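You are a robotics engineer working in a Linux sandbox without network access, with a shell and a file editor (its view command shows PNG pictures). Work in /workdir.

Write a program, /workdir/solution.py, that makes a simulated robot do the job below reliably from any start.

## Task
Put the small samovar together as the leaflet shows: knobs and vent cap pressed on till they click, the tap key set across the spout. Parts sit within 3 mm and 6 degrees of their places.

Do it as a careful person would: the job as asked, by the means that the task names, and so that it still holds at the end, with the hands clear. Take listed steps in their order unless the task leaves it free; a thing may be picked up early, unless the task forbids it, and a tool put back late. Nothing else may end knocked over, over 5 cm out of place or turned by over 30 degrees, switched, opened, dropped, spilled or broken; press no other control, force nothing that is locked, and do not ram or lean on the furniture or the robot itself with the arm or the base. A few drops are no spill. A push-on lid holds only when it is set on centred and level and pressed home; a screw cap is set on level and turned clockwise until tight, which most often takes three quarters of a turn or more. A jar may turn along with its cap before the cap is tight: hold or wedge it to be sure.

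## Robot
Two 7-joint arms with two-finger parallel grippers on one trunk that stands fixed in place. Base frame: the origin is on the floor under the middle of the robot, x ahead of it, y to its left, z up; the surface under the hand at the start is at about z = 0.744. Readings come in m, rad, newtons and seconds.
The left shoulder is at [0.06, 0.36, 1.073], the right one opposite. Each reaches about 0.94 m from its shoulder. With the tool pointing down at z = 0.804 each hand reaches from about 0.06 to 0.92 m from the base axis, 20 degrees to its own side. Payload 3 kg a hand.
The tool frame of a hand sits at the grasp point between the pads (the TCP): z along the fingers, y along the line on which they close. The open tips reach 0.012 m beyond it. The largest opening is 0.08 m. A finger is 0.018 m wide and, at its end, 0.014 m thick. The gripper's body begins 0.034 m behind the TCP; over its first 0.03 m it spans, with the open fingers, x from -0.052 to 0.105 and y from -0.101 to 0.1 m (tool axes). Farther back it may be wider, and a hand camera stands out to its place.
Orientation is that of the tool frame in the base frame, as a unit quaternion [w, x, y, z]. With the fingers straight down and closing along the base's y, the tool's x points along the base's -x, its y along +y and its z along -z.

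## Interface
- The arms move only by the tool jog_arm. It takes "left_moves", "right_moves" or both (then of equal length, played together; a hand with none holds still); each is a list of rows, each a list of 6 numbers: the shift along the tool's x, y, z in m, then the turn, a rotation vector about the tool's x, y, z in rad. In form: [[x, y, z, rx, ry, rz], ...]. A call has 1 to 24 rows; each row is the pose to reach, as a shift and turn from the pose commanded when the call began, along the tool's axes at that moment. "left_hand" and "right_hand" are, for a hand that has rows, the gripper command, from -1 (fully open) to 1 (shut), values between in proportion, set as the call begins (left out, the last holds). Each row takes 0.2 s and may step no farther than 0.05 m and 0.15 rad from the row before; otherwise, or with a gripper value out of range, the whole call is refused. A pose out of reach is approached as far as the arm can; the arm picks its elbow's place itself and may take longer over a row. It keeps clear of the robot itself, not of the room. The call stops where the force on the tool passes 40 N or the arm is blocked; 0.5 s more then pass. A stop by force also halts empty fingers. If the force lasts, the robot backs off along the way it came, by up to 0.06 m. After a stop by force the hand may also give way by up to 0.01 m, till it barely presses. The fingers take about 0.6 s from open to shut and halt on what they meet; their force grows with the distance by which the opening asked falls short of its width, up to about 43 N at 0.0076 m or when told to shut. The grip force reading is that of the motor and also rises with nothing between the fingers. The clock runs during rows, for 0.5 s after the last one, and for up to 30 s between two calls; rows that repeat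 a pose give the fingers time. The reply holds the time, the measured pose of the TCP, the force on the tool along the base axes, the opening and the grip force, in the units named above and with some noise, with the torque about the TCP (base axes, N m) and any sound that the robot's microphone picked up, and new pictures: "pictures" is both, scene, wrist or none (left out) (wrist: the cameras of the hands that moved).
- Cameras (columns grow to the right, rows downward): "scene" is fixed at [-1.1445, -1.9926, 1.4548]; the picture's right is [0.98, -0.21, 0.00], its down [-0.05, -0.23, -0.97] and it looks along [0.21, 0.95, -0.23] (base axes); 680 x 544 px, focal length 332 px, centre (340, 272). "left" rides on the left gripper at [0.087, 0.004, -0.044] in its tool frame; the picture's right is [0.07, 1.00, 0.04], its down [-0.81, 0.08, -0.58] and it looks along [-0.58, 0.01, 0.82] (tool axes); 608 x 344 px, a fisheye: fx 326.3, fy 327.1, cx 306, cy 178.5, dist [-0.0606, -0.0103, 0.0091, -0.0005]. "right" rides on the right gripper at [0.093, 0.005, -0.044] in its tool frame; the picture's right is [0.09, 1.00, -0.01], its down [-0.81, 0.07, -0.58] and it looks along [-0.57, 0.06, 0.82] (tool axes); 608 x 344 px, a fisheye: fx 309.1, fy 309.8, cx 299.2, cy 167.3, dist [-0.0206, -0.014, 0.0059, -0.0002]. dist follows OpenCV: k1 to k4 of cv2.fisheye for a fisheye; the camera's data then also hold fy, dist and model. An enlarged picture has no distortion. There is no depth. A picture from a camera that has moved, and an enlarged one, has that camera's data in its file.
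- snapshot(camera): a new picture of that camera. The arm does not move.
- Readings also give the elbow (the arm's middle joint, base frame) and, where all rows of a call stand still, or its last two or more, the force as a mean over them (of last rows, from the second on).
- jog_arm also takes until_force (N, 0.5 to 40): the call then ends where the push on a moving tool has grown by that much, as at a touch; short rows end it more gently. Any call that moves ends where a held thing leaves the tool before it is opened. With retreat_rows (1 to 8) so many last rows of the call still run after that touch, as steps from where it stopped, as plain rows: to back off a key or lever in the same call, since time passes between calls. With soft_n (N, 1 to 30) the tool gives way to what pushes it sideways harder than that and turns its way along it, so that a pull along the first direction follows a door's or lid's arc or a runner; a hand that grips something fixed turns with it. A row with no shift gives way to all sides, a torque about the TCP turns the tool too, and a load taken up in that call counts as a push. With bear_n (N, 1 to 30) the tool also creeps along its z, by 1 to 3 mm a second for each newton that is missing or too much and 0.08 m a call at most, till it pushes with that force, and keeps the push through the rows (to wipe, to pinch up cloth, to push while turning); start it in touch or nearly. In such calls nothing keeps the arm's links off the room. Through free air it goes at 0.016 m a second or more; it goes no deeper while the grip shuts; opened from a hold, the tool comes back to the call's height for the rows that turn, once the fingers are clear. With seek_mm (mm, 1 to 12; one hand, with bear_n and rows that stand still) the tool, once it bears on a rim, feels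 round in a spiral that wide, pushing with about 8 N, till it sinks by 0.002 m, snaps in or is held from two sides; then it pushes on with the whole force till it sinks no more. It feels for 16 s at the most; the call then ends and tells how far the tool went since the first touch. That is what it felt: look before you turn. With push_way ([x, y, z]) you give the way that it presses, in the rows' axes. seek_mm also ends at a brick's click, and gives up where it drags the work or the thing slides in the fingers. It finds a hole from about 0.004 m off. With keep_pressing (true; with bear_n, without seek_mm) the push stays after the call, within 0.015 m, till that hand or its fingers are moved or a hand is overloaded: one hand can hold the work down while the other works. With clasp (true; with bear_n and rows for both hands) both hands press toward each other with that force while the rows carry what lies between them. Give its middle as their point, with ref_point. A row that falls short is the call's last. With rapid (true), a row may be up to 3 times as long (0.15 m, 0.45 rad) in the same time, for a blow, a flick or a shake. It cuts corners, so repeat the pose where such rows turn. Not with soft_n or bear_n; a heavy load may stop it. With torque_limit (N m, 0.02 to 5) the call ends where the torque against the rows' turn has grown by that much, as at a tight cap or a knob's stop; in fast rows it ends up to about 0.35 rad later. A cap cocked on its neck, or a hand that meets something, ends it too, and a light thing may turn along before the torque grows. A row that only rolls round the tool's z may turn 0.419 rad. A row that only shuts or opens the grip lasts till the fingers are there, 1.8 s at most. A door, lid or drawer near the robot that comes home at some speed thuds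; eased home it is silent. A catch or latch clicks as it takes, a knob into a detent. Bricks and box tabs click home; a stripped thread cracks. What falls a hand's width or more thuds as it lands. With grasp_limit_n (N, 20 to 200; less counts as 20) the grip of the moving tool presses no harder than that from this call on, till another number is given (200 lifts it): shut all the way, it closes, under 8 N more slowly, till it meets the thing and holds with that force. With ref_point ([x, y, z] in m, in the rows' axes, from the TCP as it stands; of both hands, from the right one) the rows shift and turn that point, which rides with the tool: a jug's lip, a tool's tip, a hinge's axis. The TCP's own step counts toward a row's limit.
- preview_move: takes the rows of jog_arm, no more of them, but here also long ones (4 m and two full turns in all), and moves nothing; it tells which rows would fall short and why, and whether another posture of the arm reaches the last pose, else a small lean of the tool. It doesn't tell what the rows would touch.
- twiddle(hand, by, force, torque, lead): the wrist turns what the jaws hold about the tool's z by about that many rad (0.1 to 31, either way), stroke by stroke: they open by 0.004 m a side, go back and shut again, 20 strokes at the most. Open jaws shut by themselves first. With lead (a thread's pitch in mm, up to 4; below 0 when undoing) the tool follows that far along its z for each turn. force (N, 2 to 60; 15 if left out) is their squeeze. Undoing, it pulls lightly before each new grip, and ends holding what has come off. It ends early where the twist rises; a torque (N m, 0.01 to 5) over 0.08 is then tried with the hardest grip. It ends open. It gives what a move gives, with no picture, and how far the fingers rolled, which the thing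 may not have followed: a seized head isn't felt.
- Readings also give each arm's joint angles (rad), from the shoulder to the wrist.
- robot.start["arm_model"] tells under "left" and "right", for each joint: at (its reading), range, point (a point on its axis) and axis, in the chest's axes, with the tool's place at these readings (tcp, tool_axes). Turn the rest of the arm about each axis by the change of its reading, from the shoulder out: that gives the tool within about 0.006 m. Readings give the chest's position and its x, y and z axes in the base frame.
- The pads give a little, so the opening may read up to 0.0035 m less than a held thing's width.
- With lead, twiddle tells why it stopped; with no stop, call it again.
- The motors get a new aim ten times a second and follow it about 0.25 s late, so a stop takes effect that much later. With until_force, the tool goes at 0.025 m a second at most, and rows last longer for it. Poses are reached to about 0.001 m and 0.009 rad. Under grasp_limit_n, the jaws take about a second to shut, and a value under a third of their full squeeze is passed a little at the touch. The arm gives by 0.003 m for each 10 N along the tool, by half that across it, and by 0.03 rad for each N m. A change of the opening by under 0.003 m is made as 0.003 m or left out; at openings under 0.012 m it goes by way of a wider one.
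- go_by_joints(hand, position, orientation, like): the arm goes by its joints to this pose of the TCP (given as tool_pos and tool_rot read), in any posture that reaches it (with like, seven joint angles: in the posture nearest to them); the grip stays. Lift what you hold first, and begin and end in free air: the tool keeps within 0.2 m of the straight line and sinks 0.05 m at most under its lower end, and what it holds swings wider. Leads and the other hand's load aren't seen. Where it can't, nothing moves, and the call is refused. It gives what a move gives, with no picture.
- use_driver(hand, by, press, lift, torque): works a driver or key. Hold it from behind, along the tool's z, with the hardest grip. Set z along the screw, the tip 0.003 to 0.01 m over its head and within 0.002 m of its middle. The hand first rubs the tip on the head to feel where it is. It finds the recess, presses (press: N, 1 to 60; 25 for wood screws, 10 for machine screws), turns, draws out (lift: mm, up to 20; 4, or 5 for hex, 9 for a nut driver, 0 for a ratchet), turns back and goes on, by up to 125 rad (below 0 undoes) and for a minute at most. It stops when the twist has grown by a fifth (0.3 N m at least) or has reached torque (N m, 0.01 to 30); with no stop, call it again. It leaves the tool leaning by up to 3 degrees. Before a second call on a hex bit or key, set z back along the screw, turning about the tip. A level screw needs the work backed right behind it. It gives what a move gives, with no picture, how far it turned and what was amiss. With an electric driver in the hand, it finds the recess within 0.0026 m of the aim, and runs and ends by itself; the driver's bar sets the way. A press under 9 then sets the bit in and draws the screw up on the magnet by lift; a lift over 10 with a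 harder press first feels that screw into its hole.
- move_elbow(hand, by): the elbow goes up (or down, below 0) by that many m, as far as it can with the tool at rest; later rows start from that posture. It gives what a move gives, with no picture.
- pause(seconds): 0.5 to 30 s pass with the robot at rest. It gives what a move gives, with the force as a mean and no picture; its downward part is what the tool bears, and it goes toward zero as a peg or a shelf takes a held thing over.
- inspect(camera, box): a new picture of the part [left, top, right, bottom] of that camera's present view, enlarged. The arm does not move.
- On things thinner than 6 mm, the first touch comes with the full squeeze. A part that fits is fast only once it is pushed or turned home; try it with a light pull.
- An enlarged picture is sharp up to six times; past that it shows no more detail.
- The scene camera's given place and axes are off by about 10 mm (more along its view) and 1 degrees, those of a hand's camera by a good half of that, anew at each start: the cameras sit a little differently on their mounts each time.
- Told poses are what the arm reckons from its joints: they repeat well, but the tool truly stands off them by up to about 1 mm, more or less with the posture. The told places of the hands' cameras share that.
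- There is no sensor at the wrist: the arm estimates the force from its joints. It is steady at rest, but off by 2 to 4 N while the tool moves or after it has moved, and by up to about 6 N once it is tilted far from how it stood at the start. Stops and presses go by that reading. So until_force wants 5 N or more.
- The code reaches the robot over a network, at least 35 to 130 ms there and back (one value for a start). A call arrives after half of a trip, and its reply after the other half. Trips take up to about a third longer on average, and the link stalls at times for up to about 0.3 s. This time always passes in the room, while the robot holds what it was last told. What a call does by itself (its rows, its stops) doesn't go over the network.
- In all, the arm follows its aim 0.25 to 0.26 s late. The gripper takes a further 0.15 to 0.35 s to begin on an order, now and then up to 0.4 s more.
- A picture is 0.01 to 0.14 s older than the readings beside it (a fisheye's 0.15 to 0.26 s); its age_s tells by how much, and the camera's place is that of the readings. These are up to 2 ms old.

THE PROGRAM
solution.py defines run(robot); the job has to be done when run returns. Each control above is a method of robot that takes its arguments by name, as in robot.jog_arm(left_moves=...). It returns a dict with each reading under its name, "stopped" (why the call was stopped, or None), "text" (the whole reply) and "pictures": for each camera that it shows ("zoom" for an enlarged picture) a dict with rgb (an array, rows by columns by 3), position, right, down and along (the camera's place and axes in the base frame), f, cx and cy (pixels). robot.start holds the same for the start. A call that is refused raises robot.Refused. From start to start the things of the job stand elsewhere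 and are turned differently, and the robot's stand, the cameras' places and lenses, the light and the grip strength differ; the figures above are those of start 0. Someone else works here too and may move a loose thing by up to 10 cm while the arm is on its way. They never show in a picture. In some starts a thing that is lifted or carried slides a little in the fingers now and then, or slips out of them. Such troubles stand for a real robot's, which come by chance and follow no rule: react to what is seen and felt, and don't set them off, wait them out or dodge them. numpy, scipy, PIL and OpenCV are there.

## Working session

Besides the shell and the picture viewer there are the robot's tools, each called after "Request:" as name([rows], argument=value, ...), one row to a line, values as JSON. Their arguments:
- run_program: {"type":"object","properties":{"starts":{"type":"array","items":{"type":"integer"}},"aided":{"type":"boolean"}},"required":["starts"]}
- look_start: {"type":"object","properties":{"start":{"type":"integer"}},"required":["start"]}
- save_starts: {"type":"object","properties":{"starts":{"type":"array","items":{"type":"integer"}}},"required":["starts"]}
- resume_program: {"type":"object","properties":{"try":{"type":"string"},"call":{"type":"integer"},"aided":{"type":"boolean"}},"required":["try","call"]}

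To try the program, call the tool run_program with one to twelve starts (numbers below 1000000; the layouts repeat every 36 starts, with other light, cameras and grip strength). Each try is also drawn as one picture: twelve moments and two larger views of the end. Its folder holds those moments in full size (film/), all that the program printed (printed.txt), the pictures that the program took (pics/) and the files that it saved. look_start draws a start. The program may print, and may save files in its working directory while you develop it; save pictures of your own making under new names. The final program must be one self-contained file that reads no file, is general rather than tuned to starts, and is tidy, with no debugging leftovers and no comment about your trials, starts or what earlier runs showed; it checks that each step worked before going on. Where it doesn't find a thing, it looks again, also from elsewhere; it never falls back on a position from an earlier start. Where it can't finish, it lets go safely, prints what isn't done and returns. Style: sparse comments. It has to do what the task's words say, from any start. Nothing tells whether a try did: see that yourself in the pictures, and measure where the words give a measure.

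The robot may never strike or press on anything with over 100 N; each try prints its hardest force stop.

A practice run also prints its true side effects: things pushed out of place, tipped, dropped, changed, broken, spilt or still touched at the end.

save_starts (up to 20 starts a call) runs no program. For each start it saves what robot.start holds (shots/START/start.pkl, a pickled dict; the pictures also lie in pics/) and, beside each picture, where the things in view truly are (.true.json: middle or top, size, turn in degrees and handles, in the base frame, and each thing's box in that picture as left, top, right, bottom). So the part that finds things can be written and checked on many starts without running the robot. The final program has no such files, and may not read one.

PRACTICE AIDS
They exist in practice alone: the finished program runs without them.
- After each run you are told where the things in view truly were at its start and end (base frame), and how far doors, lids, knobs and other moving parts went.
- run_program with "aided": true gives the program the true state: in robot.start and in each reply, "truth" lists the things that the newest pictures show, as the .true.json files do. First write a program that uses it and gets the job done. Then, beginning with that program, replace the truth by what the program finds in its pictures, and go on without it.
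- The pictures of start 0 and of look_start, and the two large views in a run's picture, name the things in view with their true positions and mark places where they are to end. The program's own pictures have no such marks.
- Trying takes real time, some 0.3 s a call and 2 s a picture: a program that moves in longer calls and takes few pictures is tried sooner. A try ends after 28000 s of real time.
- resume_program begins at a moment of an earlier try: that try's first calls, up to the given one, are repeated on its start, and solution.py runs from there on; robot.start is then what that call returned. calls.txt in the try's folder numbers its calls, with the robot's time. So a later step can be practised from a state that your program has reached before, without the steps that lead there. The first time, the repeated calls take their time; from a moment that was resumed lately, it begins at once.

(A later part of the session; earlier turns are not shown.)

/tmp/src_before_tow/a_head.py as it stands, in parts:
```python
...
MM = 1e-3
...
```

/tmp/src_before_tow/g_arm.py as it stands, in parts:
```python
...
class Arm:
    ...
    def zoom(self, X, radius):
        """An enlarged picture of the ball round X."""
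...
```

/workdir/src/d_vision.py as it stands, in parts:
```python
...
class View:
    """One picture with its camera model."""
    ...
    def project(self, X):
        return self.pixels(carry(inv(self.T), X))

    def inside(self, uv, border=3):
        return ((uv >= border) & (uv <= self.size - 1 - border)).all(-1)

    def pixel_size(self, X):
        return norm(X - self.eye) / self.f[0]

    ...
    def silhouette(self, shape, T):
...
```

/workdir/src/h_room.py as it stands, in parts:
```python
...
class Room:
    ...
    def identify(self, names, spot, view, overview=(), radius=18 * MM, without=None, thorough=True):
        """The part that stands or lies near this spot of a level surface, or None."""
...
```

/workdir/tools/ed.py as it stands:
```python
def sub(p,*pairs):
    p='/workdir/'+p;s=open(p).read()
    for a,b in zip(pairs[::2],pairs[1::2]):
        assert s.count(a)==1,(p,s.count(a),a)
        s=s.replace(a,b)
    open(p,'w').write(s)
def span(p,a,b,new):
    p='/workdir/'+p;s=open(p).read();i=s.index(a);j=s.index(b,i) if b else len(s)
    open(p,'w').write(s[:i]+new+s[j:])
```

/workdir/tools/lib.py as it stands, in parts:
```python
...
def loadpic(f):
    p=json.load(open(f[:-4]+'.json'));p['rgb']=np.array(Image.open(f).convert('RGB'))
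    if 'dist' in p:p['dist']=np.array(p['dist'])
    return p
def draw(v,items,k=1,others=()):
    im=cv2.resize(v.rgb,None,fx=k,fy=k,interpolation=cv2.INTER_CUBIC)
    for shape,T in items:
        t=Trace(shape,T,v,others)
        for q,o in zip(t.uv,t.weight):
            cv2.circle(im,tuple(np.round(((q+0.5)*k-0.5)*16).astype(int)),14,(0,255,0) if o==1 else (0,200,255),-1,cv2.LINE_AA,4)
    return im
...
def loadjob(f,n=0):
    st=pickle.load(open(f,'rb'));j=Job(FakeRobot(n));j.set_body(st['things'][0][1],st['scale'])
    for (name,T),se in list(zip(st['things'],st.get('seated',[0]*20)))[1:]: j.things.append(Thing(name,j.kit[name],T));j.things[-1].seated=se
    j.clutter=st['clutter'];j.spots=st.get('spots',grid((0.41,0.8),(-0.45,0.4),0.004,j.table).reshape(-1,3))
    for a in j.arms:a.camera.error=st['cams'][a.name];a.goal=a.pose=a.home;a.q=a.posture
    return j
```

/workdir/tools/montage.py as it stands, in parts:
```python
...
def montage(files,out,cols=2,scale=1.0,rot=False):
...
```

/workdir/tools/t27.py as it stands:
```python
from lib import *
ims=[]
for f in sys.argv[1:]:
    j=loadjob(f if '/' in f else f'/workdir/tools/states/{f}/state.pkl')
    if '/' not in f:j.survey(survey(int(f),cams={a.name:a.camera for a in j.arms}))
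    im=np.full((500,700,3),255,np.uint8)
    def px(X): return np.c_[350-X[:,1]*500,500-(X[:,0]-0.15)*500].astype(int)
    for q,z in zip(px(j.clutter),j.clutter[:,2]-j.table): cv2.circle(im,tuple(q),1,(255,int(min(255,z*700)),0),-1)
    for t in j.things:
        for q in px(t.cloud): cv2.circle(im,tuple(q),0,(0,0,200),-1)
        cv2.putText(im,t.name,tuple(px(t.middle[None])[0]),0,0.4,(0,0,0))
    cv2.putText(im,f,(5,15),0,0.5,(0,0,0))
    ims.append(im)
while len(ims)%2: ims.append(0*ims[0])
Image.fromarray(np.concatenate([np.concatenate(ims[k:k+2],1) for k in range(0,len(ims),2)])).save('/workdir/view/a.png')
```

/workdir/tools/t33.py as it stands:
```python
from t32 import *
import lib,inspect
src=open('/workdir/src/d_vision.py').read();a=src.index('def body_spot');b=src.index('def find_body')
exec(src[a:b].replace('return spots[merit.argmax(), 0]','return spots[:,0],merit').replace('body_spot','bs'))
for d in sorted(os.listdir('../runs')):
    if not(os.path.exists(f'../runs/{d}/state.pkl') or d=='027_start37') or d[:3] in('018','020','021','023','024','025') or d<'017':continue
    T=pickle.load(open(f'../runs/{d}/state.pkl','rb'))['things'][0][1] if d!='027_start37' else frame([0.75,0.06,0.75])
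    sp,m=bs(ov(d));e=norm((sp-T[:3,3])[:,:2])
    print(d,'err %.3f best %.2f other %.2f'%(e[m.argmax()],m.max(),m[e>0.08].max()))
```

```bash
cd /workdir/runs; f(){ grep -v "go_ " $1/log.txt | sed 's/F \[[^]]*\]//' | cut -c1-170; }; for s in 45 46 49; do f 027_start$s | awk '/DROPPED/{p=1} p' | head -14; ls 027_start$s/*.pkl | head -3; done; cd ../tools; python t27.py $(for s in 45 46 49 50; do echo ../runs/027_start$s/end.pkl; done)
```

```text
[191 409s] DROPPED [0.7577, 0.0571, 0.9837]
[192 410s] fit FAILED it is not in the fingers
[196 418s]   fit013 search_seats lid sup 0.38 d=[ 0.4  0.7 -4.2] r=[  -2.     1.6 -120.7]
[196 418s] search_seats lid False
[221 462s]   fit014 follow_body body sup 0.79 d=[ 0.3 -0.  -0. ] r=[ 0.  0. 20.]
[221 462s] follow_body True lid []
[322 847s] take_stock body 1.00 crown 0.86 damper 0.91 knob 0.83 basket 1.00 key 1.00 knob 0.84 cap 0.89
[322 847s] fit FAILED it is not to be seen
[325 857s]   fit015 search_seats lid sup 0.34 d=[-0.4  1.7  0.4] r=[  5.5   1.1 138.9]
[325 857s] search_seats lid False
[349 900s]   fit016 follow_body body sup 0.80 d=[-0.6  0.4 -0. ] r=[ 0.   0.  20.1]
[349 900s] follow_body True lid []
[415 1124s] take_stock body 1.00 crown 0.86 damper 0.91 knob 0.83 basket 1.00 key 1.00 knob 0.84 cap 0.89
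[415 1124s] fit FAILED it is not to be seen
027_start45/end.pkl
027_start45/state.pkl
027_start45/state1092.pkl
[136 289s] DROPPED [0.6795, -0.0056, 0.9602]
[137 290s] fit FAILED it is not in the fingers
[141 296s]   fit010 search_seats lid sup 0.37 d=[0.7 2.5 1.4] r=[ 3.9  0.8 14.3]
[141 296s] search_seats lid False
[166 340s]   fit011 follow_body body sup 0.80 d=[-0.1 -0.5  0. ] r=[ 0. -0. 20.]
[166 340s] follow_body True lid []
[182 387s] identify knob 0.84 [0.781  0.0212 0.7464] tilt 90
[243 578s] take_stock body 1.00 crown 0.83 damper 0.89 basket 1.00 knob 0.86 cap 0.89 key 1.00 knob 0.84
[243 578s] fit FAILED it is not to be seen
[247 590s]   fit012 search_seats lid sup 0.35 d=[-0.7  2.  -1.4] r=[2.9 1.4 0.1]
[247 590s] search_seats lid False
[271 633s]   fit013 follow_body body sup 0.81 d=[-0.   0.2  0. ] r=[ 0. -0. 20.]
[271 633s] follow_body True lid []
[344 905s] take_stock body 1.00 crown 0.83 damper 0.89 basket 1.00 knob 0.86 cap 0.89 key 1.00 knob 0.84
027_start46/end.pkl
027_start46/state.pkl
027_start46/state1039.pkl
[146 307s] DROPPED [0.7373, 0.0156, 0.9447]
[147 308s] fit FAILED it is not in the fingers
[154 328s]   fit010 search_seats lid sup 0.35 d=[-0.3  1.4 -3.6] r=[ 0.4  1.1 88.2]
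[154 328s] search_seats lid False
[180 376s]   fit011 follow_body body sup 0.81 d=[-0.5 -0.6 -0. ] r=[ 0. -0. 20.]
[180 376s] follow_body True lid []
[187 392s] identify crown 0.75 [ 0.7048 -0.4901  0.7696] tilt 0
[218 468s] take_stock body 1.00 damper 0.90 basket 1.00 knob 0.84 knob 0.89 cap 0.84 key 1.00 crown 0.75
[218 468s] fit FAILED it is not to be seen
[221 474s]   fit012 search_seats lid sup 0.40 d=[-0.5  2.9  3.5] r=[ 5.5  1.1 61.5]
[221 474s] search_seats lid False
[245 517s]   fit013 follow_body body sup 0.83 d=[0.4 0.4 0. ] r=[ 0. -0. 20.]
[245 517s] follow_body True lid []
[253 540s] identify crown 0.59 [ 0.7058 -0.4884  0.7696] tilt 0
027_start49/end.pkl
027_start49/state.pkl
027_start49/state1035.pkl
```

View /workdir/view/a.png

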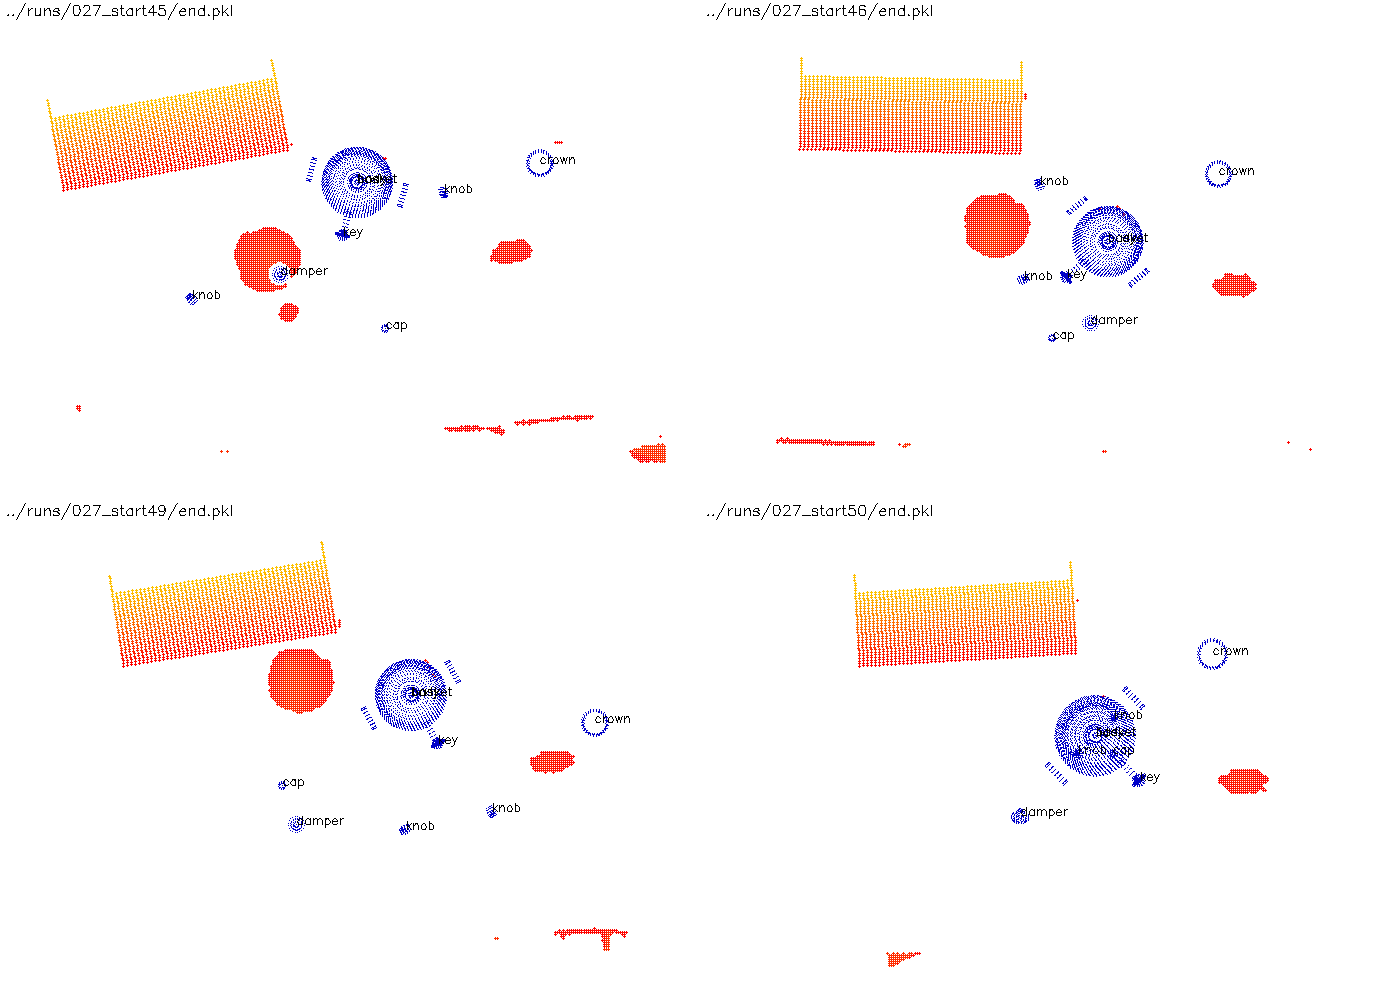

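```bash
cd /workdir/runs; for s in 45 46 49; do ls 027_start$s/pics | grep png | sort -n | tr '\n' ' ' | cut -c1-1500; echo; done; cat ../tools/montage.py
```

```text
000_left.png 000_right.png 000_scene.png 007_left.png 011_left.png 015_left.png 021_right.png 025_right.png 029_right.png 033_zoom.png 037_zoom.png 041_zoom.png 045_zoom.png 048_zoom.png 056_zoom.png 060_zoom.png 064_zoom.png 068_zoom.png 071_zoom.png 075_zoom.png 082_zoom.png 086_zoom.png 091_zoom.png 095_zoom.png 098_zoom.png 103_zoom.png 107_zoom.png 110_zoom.png 114_zoom.png 122_zoom.png 130_zoom.png 131_zoom.png 137_zoom.png 147_zoom.png 157_zoom.png 158_zoom.png 166_zoom.png 176_zoom.png 180_zoom.png 186_left.png 189_left.png 192_left.png 199_right.png 202_right.png 205_right.png 209_zoom.png 214_zoom.png 219_zoom.png 233_zoom.png 238_left.png 241_left.png 245_left.png 250_right.png 253_right.png 256_right.png 260_zoom.png 266_zoom.png 272_zoom.png 278_zoom.png 281_zoom.png 284_zoom.png 290_zoom.png 295_zoom.png 302_zoom.png 309_zoom.png 314_zoom.png 321_zoom.png 328_zoom.png 332_zoom.png 339_zoom.png 346_zoom.png 349_zoom.png 354_zoom.png 359_zoom.png 362_zoom.png 366_zoom.png 371_zoom.png 375_zoom.png 380_left.png 383_left.png 386_left.png 390_right.png 393_right.png 396_right.png 399_zoom.png 406_zoom.png 411_zoom.png 416_zoom.png 420_zoom.png 423_zoom.png 426_zoom.png 431_zoom.png 434_zoom.png 440_zoom.png 444_zoom.png 448_zoom.png 451_zoom.png 459_zoom.png 464_zoom.png 469_zoom.png 474_zoom.png 479_left.png 482_left.png 485_left.png 490_right.png 493_right.png 496_right.png 499_zoom.png 505_zoom.png 509_zoom.png 513_zoom.png 516_zoom.png 517_zoom.png 520_zoom.png 5

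000_left.png 000_right.png 000_scene.png 006_left.png 010_left.png 014_left.png 019_right.png 023_right.png 027_right.png 031_zoom.png 035_zoom.png 039_zoom.png 043_zoom.png 046_zoom.png 054_zoom.png 058_zoom.png 062_zoom.png 066_zoom.png 069_zoom.png 073_zoom.png 080_zoom.png 084_zoom.png 088_zoom.png 091_zoom.png 092_zoom.png 094_zoom.png 097_zoom.png 102_zoom.png 105_zoom.png 110_zoom.png 121_zoom.png 122_zoom.png 128_zoom.png 138_zoom.png 146_zoom.png 147_zoom.png 154_zoom.png 159_zoom.png 172_zoom.png 178_left.png 181_left.png 184_left.png 190_right.png 193_right.png 196_right.png 200_zoom.png 205_zoom.png 211_zoom.png 217_zoom.png 218_zoom.png 224_zoom.png 228_zoom.png 233_zoom.png 238_zoom.png 243_zoom.png 247_zoom.png 253_zoom.png 254_zoom.png 261_zoom.png 265_zoom.png 266_zoom.png 271_zoom.png 274_zoom.png 280_zoom.png 286_zoom.png 290_zoom.png 295_left.png 298_left.png 301_left.png 306_right.png 309_right.png 312_right.png 316_zoom.png 321_zoom.png 327_zoom.png 330_zoom.png 333_zoom.png 337_zoom.png 344_zoom.png 347_zoom.png 354_zoom.png 359_zoom.png 364_zoom.png 372_zoom.png 378_zoom.png 381_zoom.png 387_zoom.png 392_zoom.png 395_zoom.png 400_zoom.png 404_left.png 407_left.png 410_left.png 415_right.png 418_right.png 421_right.png 424_zoom.png 430_zoom.png 436_zoom.png 439_zoom.png 445_zoom.png 449_zoom.png 455_zoom.png 462_zoom.png 468_zoom.png 473_zoom.png 478_zoom.png 483_zoom.png 487_zoom.png 495_zoom.png 501_zoom.png 509_zoom.png 512_zoom.png 518_zoom.png 521_

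000_left.png 000_right.png 000_scene.png 009_left.png 012_left.png 016_left.png 023_right.png 026_right.png 030_right.png 034_zoom.png 038_zoom.png 042_zoom.png 046_zoom.png 049_zoom.png 057_zoom.png 061_zoom.png 065_zoom.png 069_zoom.png 072_zoom.png 076_zoom.png 080_zoom.png 087_zoom.png 090_zoom.png 094_zoom.png 098_zoom.png 101_zoom.png 106_zoom.png 111_zoom.png 115_zoom.png 120_zoom.png 128_zoom.png 129_zoom.png 136_zoom.png 140_zoom.png 149_zoom.png 150_zoom.png 160_zoom.png 169_zoom.png 187_zoom.png 194_left.png 197_left.png 200_left.png 206_right.png 209_right.png 212_right.png 215_zoom.png 219_zoom.png 223_zoom.png 226_zoom.png 227_zoom.png 231_zoom.png 236_zoom.png 241_zoom.png 244_zoom.png 247_zoom.png 248_zoom.png 252_zoom.png 253_zoom.png 257_zoom.png 260_zoom.png 266_left.png 269_left.png 272_left.png 276_right.png 280_right.png 283_right.png 286_zoom.png 289_zoom.png 295_zoom.png 298_zoom.png 301_zoom.png 308_zoom.png 311_zoom.png 315_zoom.png 318_zoom.png 324_zoom.png 330_zoom.png 333_zoom.png 336_zoom.png 340_zoom.png 343_zoom.png 346_zoom.png 353_zoom.png 358_left.png 361_left.png 364_left.png 369_right.png 372_right.png 376_right.png 379_zoom.png 382_zoom.png 387_zoom.png 390_zoom.png 394_zoom.png 398_zoom.png 402_zoom.png 407_zoom.png 414_zoom.png 418_zoom.png 423_zoom.png 427_zoom.png 435_zoom.png 441_zoom.png 444_zoom.png 447_zoom.png 450_zoom.png 454_zoom.png 457_zoom.png 463_zoom.png 468_left.png 471_left.png 474_left.png 480_right.png 483_right.png 48

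import sys
from PIL import Image
def montage(files,out,cols=2,scale=1.0,rot=False):
    ims=[Image.open(f).convert('RGB') if isinstance(f,str) else Image.fromarray(f) for f in files]
    ims=[i.resize((int(i.width*scale),int(i.height*scale)),Image.LANCZOS) for i in ims]
    if rot: ims=[i.rotate(180) for i in ims]
    w=max(i.width for i in ims);h=max(i.height for i in ims)
    rows=(len(ims)+cols-1)//cols
    M=Image.new('RGB',(w*cols,h*rows))
    for k,i in enumerate(ims): M.paste(i,((k%cols)*w,(k//cols)*h))
    M.save(out)
if __name__=='__main__':
    montage(sys.argv[5:],sys.argv[1],int(sys.argv[2]),float(sys.argv[3]),sys.argv[4]=='1')
```

```bash
cd /workdir/runs; python ../tools/montage.py ../view/a.png 3 0.55 1 027_start45/pics/266_zoom.png 027_start46/pics/205_zoom.png 027_start49/pics/219_zoom.png; f(){ grep -v "go_ \|None None\|take_stock\|search_seats\|follow_body" $1/log.txt | sed 's/F \[[^]]*\]//' | cut -c1-150; }; f 027_start50 | awk '/INJECT damper/{p=1} p' | head -36
```

```text
[633 1498s] INJECT damper 11
[636 1503s]     jog r  [0.711, -0.2513, 0.9331]  w 0.0205 0.1 heard: thud
[637 1504s] DROPPED [0.711, -0.2513, 0.9331]
[638 1506s] fit FAILED it is not in the fingers
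[700 1654s] identify damper 0.78 [ 0.6579 -0.067   0.9568] tilt 180
[700 1654s]   plan damper [ 0.6579 -0.067   0.9568] -> [0.5211 0.0691 0.7671] False left cost 3.0 lean 45/30 19.6s
[706 1691s]   fit042 pick damper sup 0.24 d=[-5.4  3.2  0. ] r=[ 0. -0. -0.]
[706 1691s] fit FAILED it is no longer where it was
[741 1755s] identify damper 0.80 [ 0.7356 -0.2761  0.7591] tilt 129
[741 1755s]   plan damper [ 0.7356 -0.2761  0.7591] -> [0.5051 0.056  0.7673] True right cost 0.7 lean 0/0 8.1s
[747 1782s]   fit045 pick damper sup 0.70 d=[ 0.7  0.1 -0. ] r=[-0.  -0.  -1.3]
[751 1789s]     jog r grasp=45 [0.734, -0.2733, 0.7645]  w 0.0346 35.0 
[758 1808s]     jog r until=7 [0.5128, 0.0569, 0.764]  w 0.0346 34.5 
[762 1812s] identify damper 0.77 [0.5167 0.0576 0.7589] tilt 129
[762 1812s]   plan damper [0.5167 0.0576 0.7589] -> [0.5091 0.06   0.7673] True left cost 0.1 lean 0/0 7.7s
[769 1845s]   fit046 pick damper sup 0.79 d=[ 0.4 -0.2  0. ] r=[-0.   0.   1.3]
[773 1851s]     jog l grasp=45 [0.5133, 0.0574, 0.7654]  w 0.0346 34.8 
[778 1858s]     jog l until=7 [0.5161, 0.0598, 0.7654]  w 0.0346 35.5 
[782 1863s] identify damper 0.82 [0.5198 0.0593 0.759 ] tilt 130
[782 1863s]   plan damper [0.5198 0.0593 0.759 ] -> [0.5092 0.06   0.7676] True left cost 0.1 lean 0/0 8.0s
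[786 1877s]   fit047 pick damper sup 0.80 d=[ 0.2 -0.1  0. ] r=[-0.   0.  -0.1]
[789 1882s]     jog l grasp=45 [0.5165, 0.0589, 0.7651]  w 0.0346 35.1 
[794 1889s]     jog l until=7 [0.5163, 0.0592, 0.765]  w 0.0346 34.6 
[798 1893s] identify damper 0.82 [0.5196 0.0587 0.7592] tilt 130
[798 1893s]   plan damper [0.5196 0.0587 0.7592] -> [0.5092 0.06   0.7676] True left cost 0.1 lean 0/0 7.6s
[802 1906s]   fit048 pick damper sup 0.78 d=[-0.2  0.1 -0. ] r=[-0.  -0.  -0.3]
[805 1912s]     jog l grasp=45 [0.5156, 0.0584, 0.7653]  w 0.0346 34.4 
[810 1919s]     jog l until=7 [0.5159, 0.0592, 0.7648]  w 0.0346 35.4 
[814 1923s] identify damper 0.82 [0.5196 0.0589 0.7592] tilt 130
[814 1923s]   plan damper [0.5196 0.0589 0.7592] -> [0.5092 0.06   0.7676] True left cost 0.1 lean 0/0 8.0s
[818 1937s]   fit049 pick damper sup 0.79 d=[ 0.1 -0.1 -0. ] r=[-0.  -0.  -0.2]
[821 1942s]     jog l grasp=45 [0.5158, 0.0587, 0.7654]  w 0.0346 35.3 
[826 1949s]     jog l until=7 [0.5153, 0.0592, 0.7655]  w 0.0346 34.8 stopped in row 9 (left hand): TOUCH
[830 1953s] identify damper 0.83 [0.5191 0.0589 0.7588] tilt 130
[830 1953s]   plan damper [0.5191 0.0589 0.7588] -> [0.5092 0.06   0.7676] True left cost 0.1 lean 0/0 8.1s
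[834 1967s]   fit050 pick damper sup 0.80 d=[ 0.2 -0.1  0. ] r=[-0.  -0.   0.3]
```

View /workdir/view/a.png

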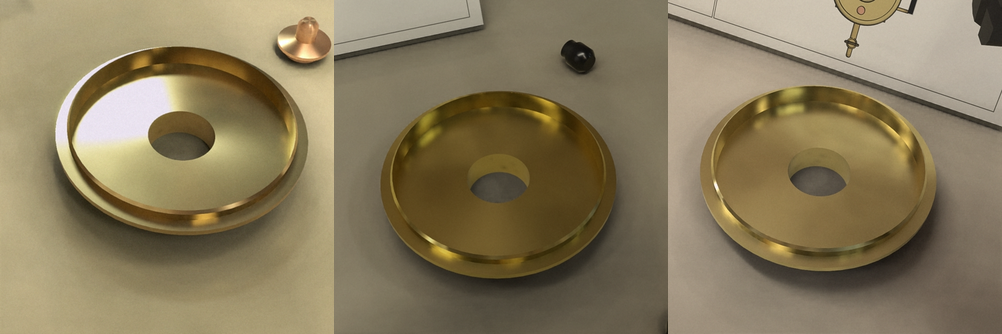

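```bash
cd /workdir/runs; f(){ grep -v "go_ \|search_seats\|follow_body\|look_at_\|pick \|until=15" $1/log.txt | sed 's/F \[[^]]*\]//' | cut -c1-150; }; f 027_start50 | awk '/INJECT basket/{p=1} /plan lid/{p=0} p' | head -40; echo; f 027_start43 | awk '/fit lid/{p=1} /plan damper/{p=0} p' | grep -v "jog\|press"| head -36; echo;  grep -v "go_ \|search_seats\|follow_body" 027_start47/log.txt | sed 's/F \[[^]]*\]//' | cut -c1-130 | awk '/INJECT basket/{p=1} /plan lid/{p=0} p' | head -24
```

```text
[127 306s] INJECT basket 13
[131 313s] DROPPED [0.7145, 0.162, 0.8969]
[132 314s] fit FAILED it is not in the fingers
[206 504s] take_stock body 1.00 lid 0.81 crown 0.87 damper 0.89 knob 0.84 knob 0.84 key 1.00 cap 0.87
[206 504s] fit FAILED it is not to be seen
[266 659s] take_stock body 1.00 lid 0.81 crown 0.87 damper 0.89 knob 0.84 knob 0.84 key 1.00 cap 0.87
[266 659s] fit FAILED it is not to be seen
[314 764s] take_stock body 1.00 lid 0.81 crown 0.87 damper 0.89 knob 0.84 knob 0.84 key 1.00 cap 0.87
[314 764s] fit FAILED it is not to be seen
[363 892s] identify basket 0.81 [0.7832 0.1274 0.7637] tilt 85
[363 892s] take_stock body 1.00 lid 0.81 crown 0.87 damper 0.89 knob 0.84 knob 0.84 key 1.00 cap 0.87 basket 0.81
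[363 892s]   plan basket [0.7832 0.1274 0.7637] -> None None None 0.3s
[368 906s] identify lid 0.75 [0.6882 0.1768 0.7626] tilt 0
[374 915s]     jog l grasp=45 [0.6881, 0.1761, 0.78]  w 0.0448 34.9 
[374 915s] INJECT lid 12
[377 920s]     jog l  [0.6588, 0.1604, 0.8978]  w 0.0528 0.1 heard: thud
[378 922s] DROPPED [0.6587, 0.1605, 0.8977]
[379 923s] fit FAILED it is not in the fingers
[409 985s] identify lid 0.80 [0.6618 0.1585 0.7626] tilt 0
[409 985s] take_stock body 1.00 crown 0.87 damper 0.89 knob 0.84 knob 0.84 key 1.00 cap 0.87 basket 0.81 lid 0.80
[409 985s]   plan basket [0.7832 0.1274 0.7637] -> None None None 0.3s
[415 1002s] identify lid 0.82 [0.6629 0.1572 0.7626] tilt 0
[418 1008s]     jog l grasp=45 [0.6629, 0.1578, 0.785]  w 0.0464 35.0 
[427 1033s]     jog l until=7 [0.5241, 0.0825, 0.7848]  w 0.0464 35.1 
[431 1037s] identify lid 0.85 [0.5243 0.0834 0.7626] tilt 0
[431 1037s]   plan basket [0.7832 0.1274 0.7637] -> None None None 0.3s
[431 1037s]   plan basket [0.7832 0.1274 0.7637] -> [0.39   0.33   0.7611] True left cost 3.7 lean 30/30 4.0s
[437 1076s]     jog l grasp=45 [0.5712, -0.0673, 0.8663]  w 0.0338 35.3 
[444 1091s] tow_body 
[444 1091s]   plan basket [0.7832 0.1274 0.7637] -> [0.39   0.33   0.7611] True left cost 3.7 lean 30/30 4.2s
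[449 1109s] identify basket 0.78 [0.7825 0.1275 0.7637] tilt 85
[454 1116s]     jog l grasp=45 [0.7994, 0.1187, 0.7699]  w 0.0353 34.8 
[461 1136s]     jog l until=7 [0.4275, 0.2914, 0.7696]  w 0.035 35.4 stopped in row 9 (left hand): TOUCH
[465 1140s] identify basket 0.82 [0.4079 0.3007 0.7637] tilt 85
[465 1140s]   plan basket [0.4079 0.3007 0.7637] -> [ 0.6787 -0.09    0.9256] False left cost 2.5 lean 45/40 1.6s
[469 1150s] identify basket 0.81 [0.4084 0.3001 0.7637] tilt 85
[475 1158s]     jog l grasp=45 [0.4333, 0.2734, 0.7686]  w 0.0353 35.5 
[486 1177s]     jog l until=7 [0.6772, -0.089, 0.9955]  w 0.0353 35.0 stopped in row 18 (left hand): TOUCH
[490 1181s] fit basket 

[388 949s] fit lid 
[388 949s]   plan knob [ 0.666  -0.1294  0.754 ] -> [0.7745 0.1421 0.932 ] False left cost 6.4 lean 30/60 3.0s
[393 966s] fit FAILED it is no longer where it was
[433 1052s] identify knob 0.84 [ 0.6646 -0.0408  0.754 ] tilt 90
[483 1199s] take_stock body 1.00 crown 0.78 damper 0.80 key 1.00 cap 0.72 basket 1.00 lid 1.00 knob 0.84
[494 1230s]   plan knob [ 0.6646 -0.0408  0.754 ] -> [0.5311 0.     0.754 ] False right cost 1.8 lean 20/20 2.3s
[501 1253s] identify knob 0.82 [ 0.6653 -0.04    0.754 ] tilt 90
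[517 1288s] identify knob 0.83 [ 0.5203 -0.0002  0.754 ] tilt 90
[517 1288s]   plan knob [ 0.5203 -0.0002  0.754 ] -> [0.7758 0.1424 0.932 ] False left cost 5.0 lean 15/75 3.1s
[524 1314s] identify knob 0.84 [0.5199 0.0001 0.754 ] tilt 90
[541 1345s] fit knob 
[541 1345s] fit FAILED it is not to be seen
[579 1432s] identify knob 0.59 [ 0.6021 -0.219   0.754 ] tilt 90
[613 1520s] take_stock body 1.00 crown 0.78 damper 0.80 key 1.00 cap 0.72 basket 1.00 lid 1.00 knob 1.00 knob 0.59
[623 1546s]   plan knob [ 0.6021 -0.219   0.754 ] -> [ 0.5104 -0.0056  0.754 ] True right cost 1.6 lean 15/15 3.3s
[630 1571s] identify knob 0.83 [ 0.6026 -0.219   0.754 ] tilt 90
[643 1596s] identify knob 0.81 [ 0.5171 -0.002   0.754 ] tilt 90
[643 1596s]   plan knob [ 0.5171 -0.002   0.754 ] -> [0.7515 0.0512 0.9319] False left cost 5.4 lean 25/65 1.5s
[653 1631s] identify knob 0.82 [ 0.5179 -0.0025  0.754 ] tilt 90
[675 1663s] fit knob 
[675 1663s]   plan cap [0.5155 0.1112 0.7526] -> [0.7167 0.1075 0.9315] False left cost 1.5 lean 10/10 1.0s
[680 1677s] identify cap 0.84 [0.5158 0.1111 0.7526] tilt 0
[683 1682s] INJECT cap 19
[687 1691s] DROPPED [0.6973, 0.1089, 0.9758]
[688 1692s] fit FAILED it is not in the fingers
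[732 1783s] identify cap 0.84 [0.7823 0.0236 0.7535] tilt 90
[732 1783s] take_stock body 1.00 crown 0.78 damper 0.80 key 1.00 basket 1.00 lid 1.00 knob 1.00 knob 1.00 cap 0.84
[732 1783s]   plan cap [0.7823 0.0236 0.7535] -> None None None 0.6s
[732 1783s]   plan cap [0.7823 0.0236 0.7535] -> [ 0.4477 -0.0008  0.9315] False left cost 6.0 lean 10/80 3.5s
[743 1823s] tow_body 
[743 1823s]   plan cap [0.7823 0.0236 0.7535] -> [ 0.453  -0.0009  0.9315] False left cost 7.0 lean 5/85 3.9s
[748 1839s] identify cap 0.90 [0.7828 0.0105 0.7535] tilt 90
[748 1839s] fit FAILED it has shifted
[748 1839s]   plan cap [0.7828 0.0105 0.7535] -> [ 0.453  -0.0009  0.9315] False left cost 6.0 lean 10/80 3.5s
[752 1847s] identify cap 0.88 [0.7828 0.0104 0.7535] tilt 90
[774 1883s] fit cap 

[119 284s] INJECT basket 10
[123 290s] DROPPED [0.7873, -0.2656, 0.877]
[124 291s] fit FAILED it is not in the fingers
[159 354s] identify basket 0.81 [ 0.836  -0.2487  0.761 ] tilt 85
[159 354s] take_stock body 1.00 lid 0.85 crown 0.75 damper 0.90 knob 0.82 cap 0.89 key 1.00 knob 0.76 basket 0.81
[159 354s]   plan basket [ 0.836  -0.2487  0.761 ] -> [ 0.4948 -0.16    0.7586] False right cost 2.1 lean 10/10 3.8s
[163 366s]   fit008 pick basket sup 0.82 d=[ 0.  -0.1 -0. ] r=[-0.   0.   0.1]
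[163 366s] identify basket 0.82 [ 0.8361 -0.2487  0.761 ] tilt 86
[166 372s]     jog r grasp=45 [0.8629, -0.2344, 0.7662]  w 0.0326 38.9 
[172 387s]   fit009 look_at_load basket sup 0.90 d=[-0.2 -0.3 -0.7] r=[ 0.   0.1 -0.3]
[174 390s]     jog r until=7 [0.4337, -0.1598, 0.7664]  w 0.0326 38.9 
[178 394s] identify basket 0.81 [ 0.4644 -0.1641  0.761 ] tilt 86
[178 394s]   plan basket [ 0.4644 -0.1641  0.761 ] -> [ 0.6826 -0.0825  0.9131] False left cost 3.4 lean 30/56 1.7s
[188 432s]   fit010 pick basket sup 0.79 d=[ 0.9 -0.7  0. ] r=[-0.   0.   0.1]
[188 432s] identify basket 0.79 [ 0.4653 -0.1648  0.761 ] tilt 85
[191 436s]     jog l grasp=45 [0.4312, -0.1653, 0.7661]  w 0.033 38.6 
[196 446s]   fit011 look_at_seat body sup 0.61 d=[0.9 0.1 0. ] r=[-0. -0. -0.]
[197 446s]   fit012 look_at_load basket sup 0.85 d=[-0.4 -0.   1.2] r=[-0.2  0.3 -0.1]
[200 452s]     jog l until=7 [0.685, -0.081, 0.9794]  w 0.033 38.8 stopped in row 16 (left hand): TOUCH
[203 455s]   fit013 look_at_seat body sup 0.47 d=[ 0.1 -0.7  0.1] r=[ 0.  0. -0.]
[204 455s]   fit014 look_at_load basket sup 0.85 d=[0.1 0.3 0.1] r=[ 0.3 -0.1 -0. ]
[206 461s]     jog l until=7 [0.6846, -0.0803, 0.9795]  w 0.033 39.0 stopped in row 16 (left hand): TOUCH
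[209 464s]   fit015 look_at_seat body sup 0.51 d=[ 0.2 -1.3  0.1] r=[ 0. -0. -0.]
[210 464s]   fit016 look_at_load basket sup 0.86 d=[-0.   0.   0.1] r=[ 0.  0. -0.]
```

```bash
cd /workdir/runs; grep -v "go_ \|search_seats\|follow_body" 027_start47/log.txt | cut -c1-130 | awk '/^\[200 /{p=1} /plan lid/{p=0} p' | grep -v "look_at_seat\|look_at_load" | head -30; cd ../tools; cat > t34.py <<'E'
from lib import *
d,name,x,y,a,b=sys.argv[1:7];X=np.array([float(x),float(y),0.76])
j=loadjob(f'../runs/{d}/'+(sys.argv[7] if len(sys.argv)>7 else 'state.pkl'));ims=[]
j.things=[t for t in j.things if t.name!=name]
for f in sorted(glob.glob(f'../runs/{d}/pics/*zoom.png')):
    if not int(a)<int(os.path.basename(f).split('_')[0])<int(b):continue
    v=View(loadpic(f),j.arms[int(X[1]<0)].camera)
    if v.inside(v.project(X),10):
        r=j.identify([name],np.r_[X[:2],j.table],v,thorough=False);print(f[-12:],v.eye,r and (r.score,r.middle))
        im=draw(v,[(r.shape,r.T)] if r else []);cv2.circle(im,tuple(v.project(X).astype(int)),5,(255,0,0));ims.append(im)
montage(ims[:12],'/workdir/view/a.png',4,0.5,True)
E
python t34.py 027_start50 basket 0.7832 0.1274 130 470
```

```text
[200 452s]     jog l until=7 [0.685, -0.081, 0.9794] F [-1.4, -2.3, -0.8] w 0.033 38.8 stopped in row 16 (left hand): TOUCH
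[206 461s]     jog l until=7 [0.6846, -0.0803, 0.9795] F [-1.2, -1.6, 0.9] w 0.033 39.0 stopped in row 16 (left hand): TOUCH
[213 469s]     jog l until=7 [0.6876, -0.0804, 1.0292] F [-0.6, -1.8, 0.3] w 0.033 39.0 stopped in row 4 (left hand): TOUCH
[225 482s]     jog l until=7 [0.6832, -0.0805, 0.9794] F [-1.0, -0.9, 0.8] w 0.033 38.8 stopped in row 16 (left hand): TOUCH
[234 494s]     jog l until=7 [0.6851, -0.0815, 0.9794] F [-2.9, 1.0, 1.7] w 0.033 39.1 stopped in row 16 (left hand): TOUCH
[243 506s]     jog l until=7 [0.6839, -0.0799, 0.9794] F [-1.1, -2.3, -0.9] w 0.033 39.0 stopped in row 16 (left hand): TOUCH
[251 517s]     jog l until=7 [0.6838, -0.0821, 0.9794] F [-1.6, -2.2, 0.4] w 0.033 38.9 stopped in row 16 (left hand): TOUCH
[257 526s]     jog l until=7 [0.6845, -0.0799, 0.9793] F [-1.0, -3.2, 1.9] w 0.033 39.1 stopped in row 15 (left hand): TOUCH
[258 528s] fit FAILED it would not go in
[264 544s]     jog l until=7 [0.4316, -0.1658, 0.7658] F [0.9, -1.6, 4.2] w 0.0329 38.7 
[268 548s] identify basket 0.81 [ 0.4652 -0.1632  0.761 ] tilt 85
[296 598s] take_stock body 1.00 lid 0.85 crown 0.75 damper 0.90 knob 0.82 cap 0.89 key 1.00 knob 0.76 basket 0.81
[296 598s]   plan basket [ 0.4652 -0.1632  0.761 ] -> [ 0.6825 -0.0825  0.9131] False left cost 3.4 lean 45/40 1.7s
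[304 626s]   fit029 pick basket sup 0.75 d=[0.6 1.1 0. ] r=[ 0.  -0.   0.2]
[307 632s]     jog l grasp=45 [0.4306, -0.1631, 0.7655] F [-0.1, 1.0, 2.2] w 0.0323 39.0 
[318 653s]     jog l until=7 [0.6816, -0.0807, 0.9799] F [-0.9, 0.4, 1.7] w 0.0323 38.5 stopped in row 17 (left hand): TOUCH
[322 657s]   fit032 look_at_result basket sup 0.81 d=[-0.2 -0.2  0.2] r=[-0. -0.  0.]
[322 657s] fit basket 
194_zoom.png [ 0.4975 -0.1598  1.1433] None
203_zoom.png [0.6198 0.1746 0.9952] None
220_zoom.png [0.5881 0.1899 0.9967] None
249_zoom.png [ 0.5594 -0.1269  1.1872] None
276_zoom.png [ 0.4962 -0.1596  1.1431] None
285_zoom.png [0.7631 0.3046 0.9977] None
289_zoom.png [0.861  0.3036 0.9966] None
338_zoom.png [ 0.4964 -0.1596  1.1441] None
347_zoom.png [0.7009 0.2801 0.9968] None
350_zoom.png [0.6677 0.2957 0.9968] None
365_zoom.png [ 0.5591 -0.1262  1.1877] None
390_zoom.png [ 0.4967 -0.1596  1.1436] None
399_zoom.png [0.6167 0.1764 0.9971] None
413_zoom.png [0.588  0.1932 0.9968] (np.float64(0.8091151392155405), array([0.7832, 0.1274, 0.7637]))
418_zoom.png [0.6399 0.0983 0.8857] None
456_zoom.png [ 0.4961 -0.1602  1.1431] None
467_zoom.png [0.6248 0.1267 0.915 ] None
```

View /workdir/view/a.png

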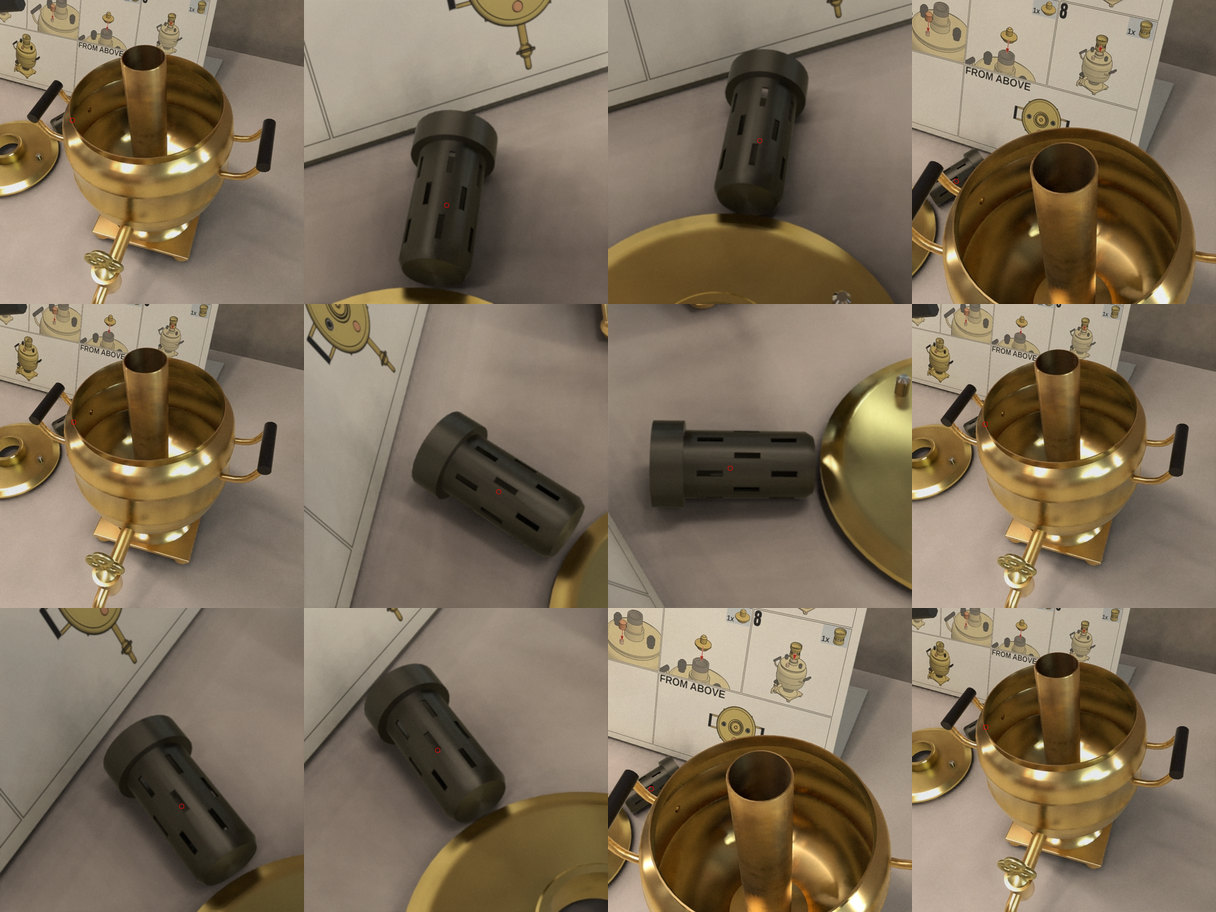

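```bash
cd /workdir/tools; python - <<'E'
from ed import *
sub('tools/t34.py','for f in sorted(','''import lib
_c=lib.coloured_like
def cl(thing,view):
    away = ndimage.distance_transform_edt(view.silhouette(thing.shape, thing.T) == 0) * view.pixel_size(thing.middle)
    light = view.rgb.max(2);inside, r = light[away == 0], light[(away > 0) & (away < 3.5 * MM)]
    print('   score %.2f in %s round %s all %s'%(thing.score,np.percentile(inside,[30,50,70]),np.percentile(r,[30,50,70]),np.percentile(light,[30,50,70])));return _c(thing,view)
lib.coloured_like=cl
for f in sorted(''')
E
python t34.py 027_start50 basket 0.7832 0.1274 130 420 | grep -B1 "0.99"; python t34.py 027_start43 knob 0.602 -0.219 60 740
```

```text
   score 0.83 in [38. 47. 56.] round [ 59.  90. 111.] all [102. 134. 163.]
203_zoom.png [0.6198 0.1746 0.9952] None
   score 0.82 in [36. 44. 52.] round [ 63.  99. 115.] all [ 96. 116. 137.]
220_zoom.png [0.5881 0.1899 0.9967] None
--
   score 0.82 in [44. 51. 56.] round [ 64. 112. 122.] all [111. 131. 148.]
285_zoom.png [0.7631 0.3046 0.9977] None
   score 0.80 in [43. 49. 54.] round [ 52.  81. 124.] all [106. 131. 142.]
289_zoom.png [0.861  0.3036 0.9966] None
--
   score 0.83 in [39. 45. 50.] round [ 60.  90. 108.] all [102. 122. 135.]
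347_zoom.png [0.7009 0.2801 0.9968] None
   score 0.82 in [43. 50. 55.] round [ 57. 100. 116.] all [107. 127. 142.]
350_zoom.png [0.6677 0.2957 0.9968] None
--
   score 0.82 in [35. 43. 51.] round [ 54.  84. 104.] all [ 92. 123. 149.]
399_zoom.png [0.6167 0.1764 0.9971] None
   score 0.81 in [37. 45. 53.] round [ 66. 100. 116.] all [ 98. 119. 140.]
413_zoom.png [0.588  0.1932 0.9968] (np.float64(0.8091151392155405), array([0.7832, 0.1274, 0.7637]))
   score 0.61 in [24. 32. 65.] round [ 99. 129. 136.] all [132. 140. 144.]
086_zoom.png [ 0.3865 -0.2529  0.9944] (np.float64(0.6079880877591236), array([ 0.602 , -0.2188,  0.754 ]))
   score 0.73 in [27. 47. 62.] round [53. 76. 91.] all [128. 134. 137.]
116_zoom.png [ 0.3901 -0.231   0.9946] None
   score 0.59 in [25. 33. 71.] round [103. 131. 137.] all [129. 137. 143.]
117_zoom.png [ 0.3901 -0.231   0.9946] (np.float64(0.5927529119533081), array([ 0.6024, -0.2187,  0.754 ]))
   score 0.62 in [22. 30. 57.] round [ 86. 122. 132.] all [124. 129. 134.]
127_zoom.png [ 0.38   -0.2743  0.9952] (np.float64(0.6223824507410188), array([ 0.6025, -0.2189,  0.754 ]))
   score 0.61 in [26. 34. 69.] round [105. 134. 142.] all [139. 146. 150.]
249_zoom.png [ 0.3867 -0.2504  0.9951] (np.float64(0.610484876969923), array([ 0.6021, -0.2189,  0.754 ]))
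   score 0.63 in [22. 29. 50.] round [ 86.5 119.  129. ] all [123. 131. 136.]
258_zoom.png [ 0.4121 -0.2639  0.9946] (np.float64(0.631488130239351), array([ 0.6022, -0.219 ,  0.754 ]))
   score 0.61 in [28. 36. 71.] round [102. 145. 155.] all [147. 152. 157.]
266_zoom.png [ 0.3762 -0.2754  0.9949] (np.float64(0.6103591233372957), array([ 0.6022, -0.2189,  0.754 ]))
   score 0.62 in [24. 32. 66.] round [100. 128. 135.] all [133. 140. 144.]
382_zoom.png [ 0.3876 -0.2479  0.9949] (np.float64(0.615332276820621), array([ 0.6021, -0.2188,  0.754 ]))
   score 0.61 in [26. 34. 70.] round [108. 136. 143.] all [137. 144. 149.]
383_zoom.png [ 0.3876 -0.2479  0.9948] (np.float64(0.6122406957773026), array([ 0.6021, -0.2188,  0.754 ]))
   score 0.61 in [24. 32. 66.] round [101. 129. 136.] all [129. 134. 139.]
384_zoom.png [ 0.3876 -0.2479  0.9948] (np.float64(0.610870496400677), array([ 0.6021, -0.2188,  0.754 ]))
432_zoom.png [0.8223 0.1634 1.0461] None
433_zoom.png [0.8223 0.1634 1.0461] None
   score 0.61 in [27.7 36.5 54.3] round [51. 55. 66.] all [101. 126. 137.]
439_zoom.png [0.8221 0.1618 1.036 ] None
   score 0.61 in [24. 32. 63.] round [ 95. 126. 134.] all [131. 138. 142.]
483_zoom.png [ 0.3864 -0.253   0.9955] (np.float64(0.6053940954478172), array([ 0.6026, -0.2188,  0.754 ]))
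   score 0.59 in [27. 36. 76.] round [109. 138. 144.] all [137. 145. 151.]
496_zoom.png [ 0.3905 -0.2291  0.9952] (np.float64(0.5910784543204256), array([ 0.6023, -0.2189,  0.754 ]))
   score 0.60 in [24. 31. 60.] round [ 90. 128. 136.] all [129. 134. 139.]
504_zoom.png [ 0.3798 -0.2742  0.995 ] (np.float64(0.6049237043336205), array([ 0.6018, -0.219 ,  0.754 ]))
   score 0.68 in [28. 38. 52.] round [ 72.   93.5 121. ] all [128. 139. 145.]
547_zoom.png [0.7963 0.2829 1.1492] (np.float64(0.6837408852782657), array([ 0.6053, -0.2163,  0.754 ]))
   score 0.61 in [24. 32. 65.] round [ 99. 126. 134.] all [132. 139. 143.]
637_zoom.png [ 0.3872 -0.2503  0.9947] (np.float64(0.6073069310381725), array([ 0.6022, -0.219 ,  0.754 ]))
   score 0.61 in [25. 33. 67.] round [103.  130.5 138. ] all [132. 139. 144.]
638_zoom.png [ 0.3871 -0.2503  0.9947] (np.float64(0.6071806981282684), array([ 0.6021, -0.219 ,  0.754 ]))
   score 0.61 in [24. 32. 65.] round [100. 127. 135.] all [129. 134. 139.]
639_zoom.png [ 0.3871 -0.2503  0.9946] (np.float64(0.608192422615244), array([ 0.6021, -0.2189,  0.754 ]))
   score 0.64 in [25. 35. 49.] round [ 58.  78. 114.] all [118. 129. 134.]
680_zoom.png [0.7947 0.2831 1.1486] None
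   score 0.83 in [19. 24. 31.] round [48. 56. 61.] all [57. 74. 87.]
691_zoom.png [ 0.6617 -0.2471  0.8673] (np.float64(0.828933318796319), array([ 0.6026, -0.219 ,  0.754 ]))
```

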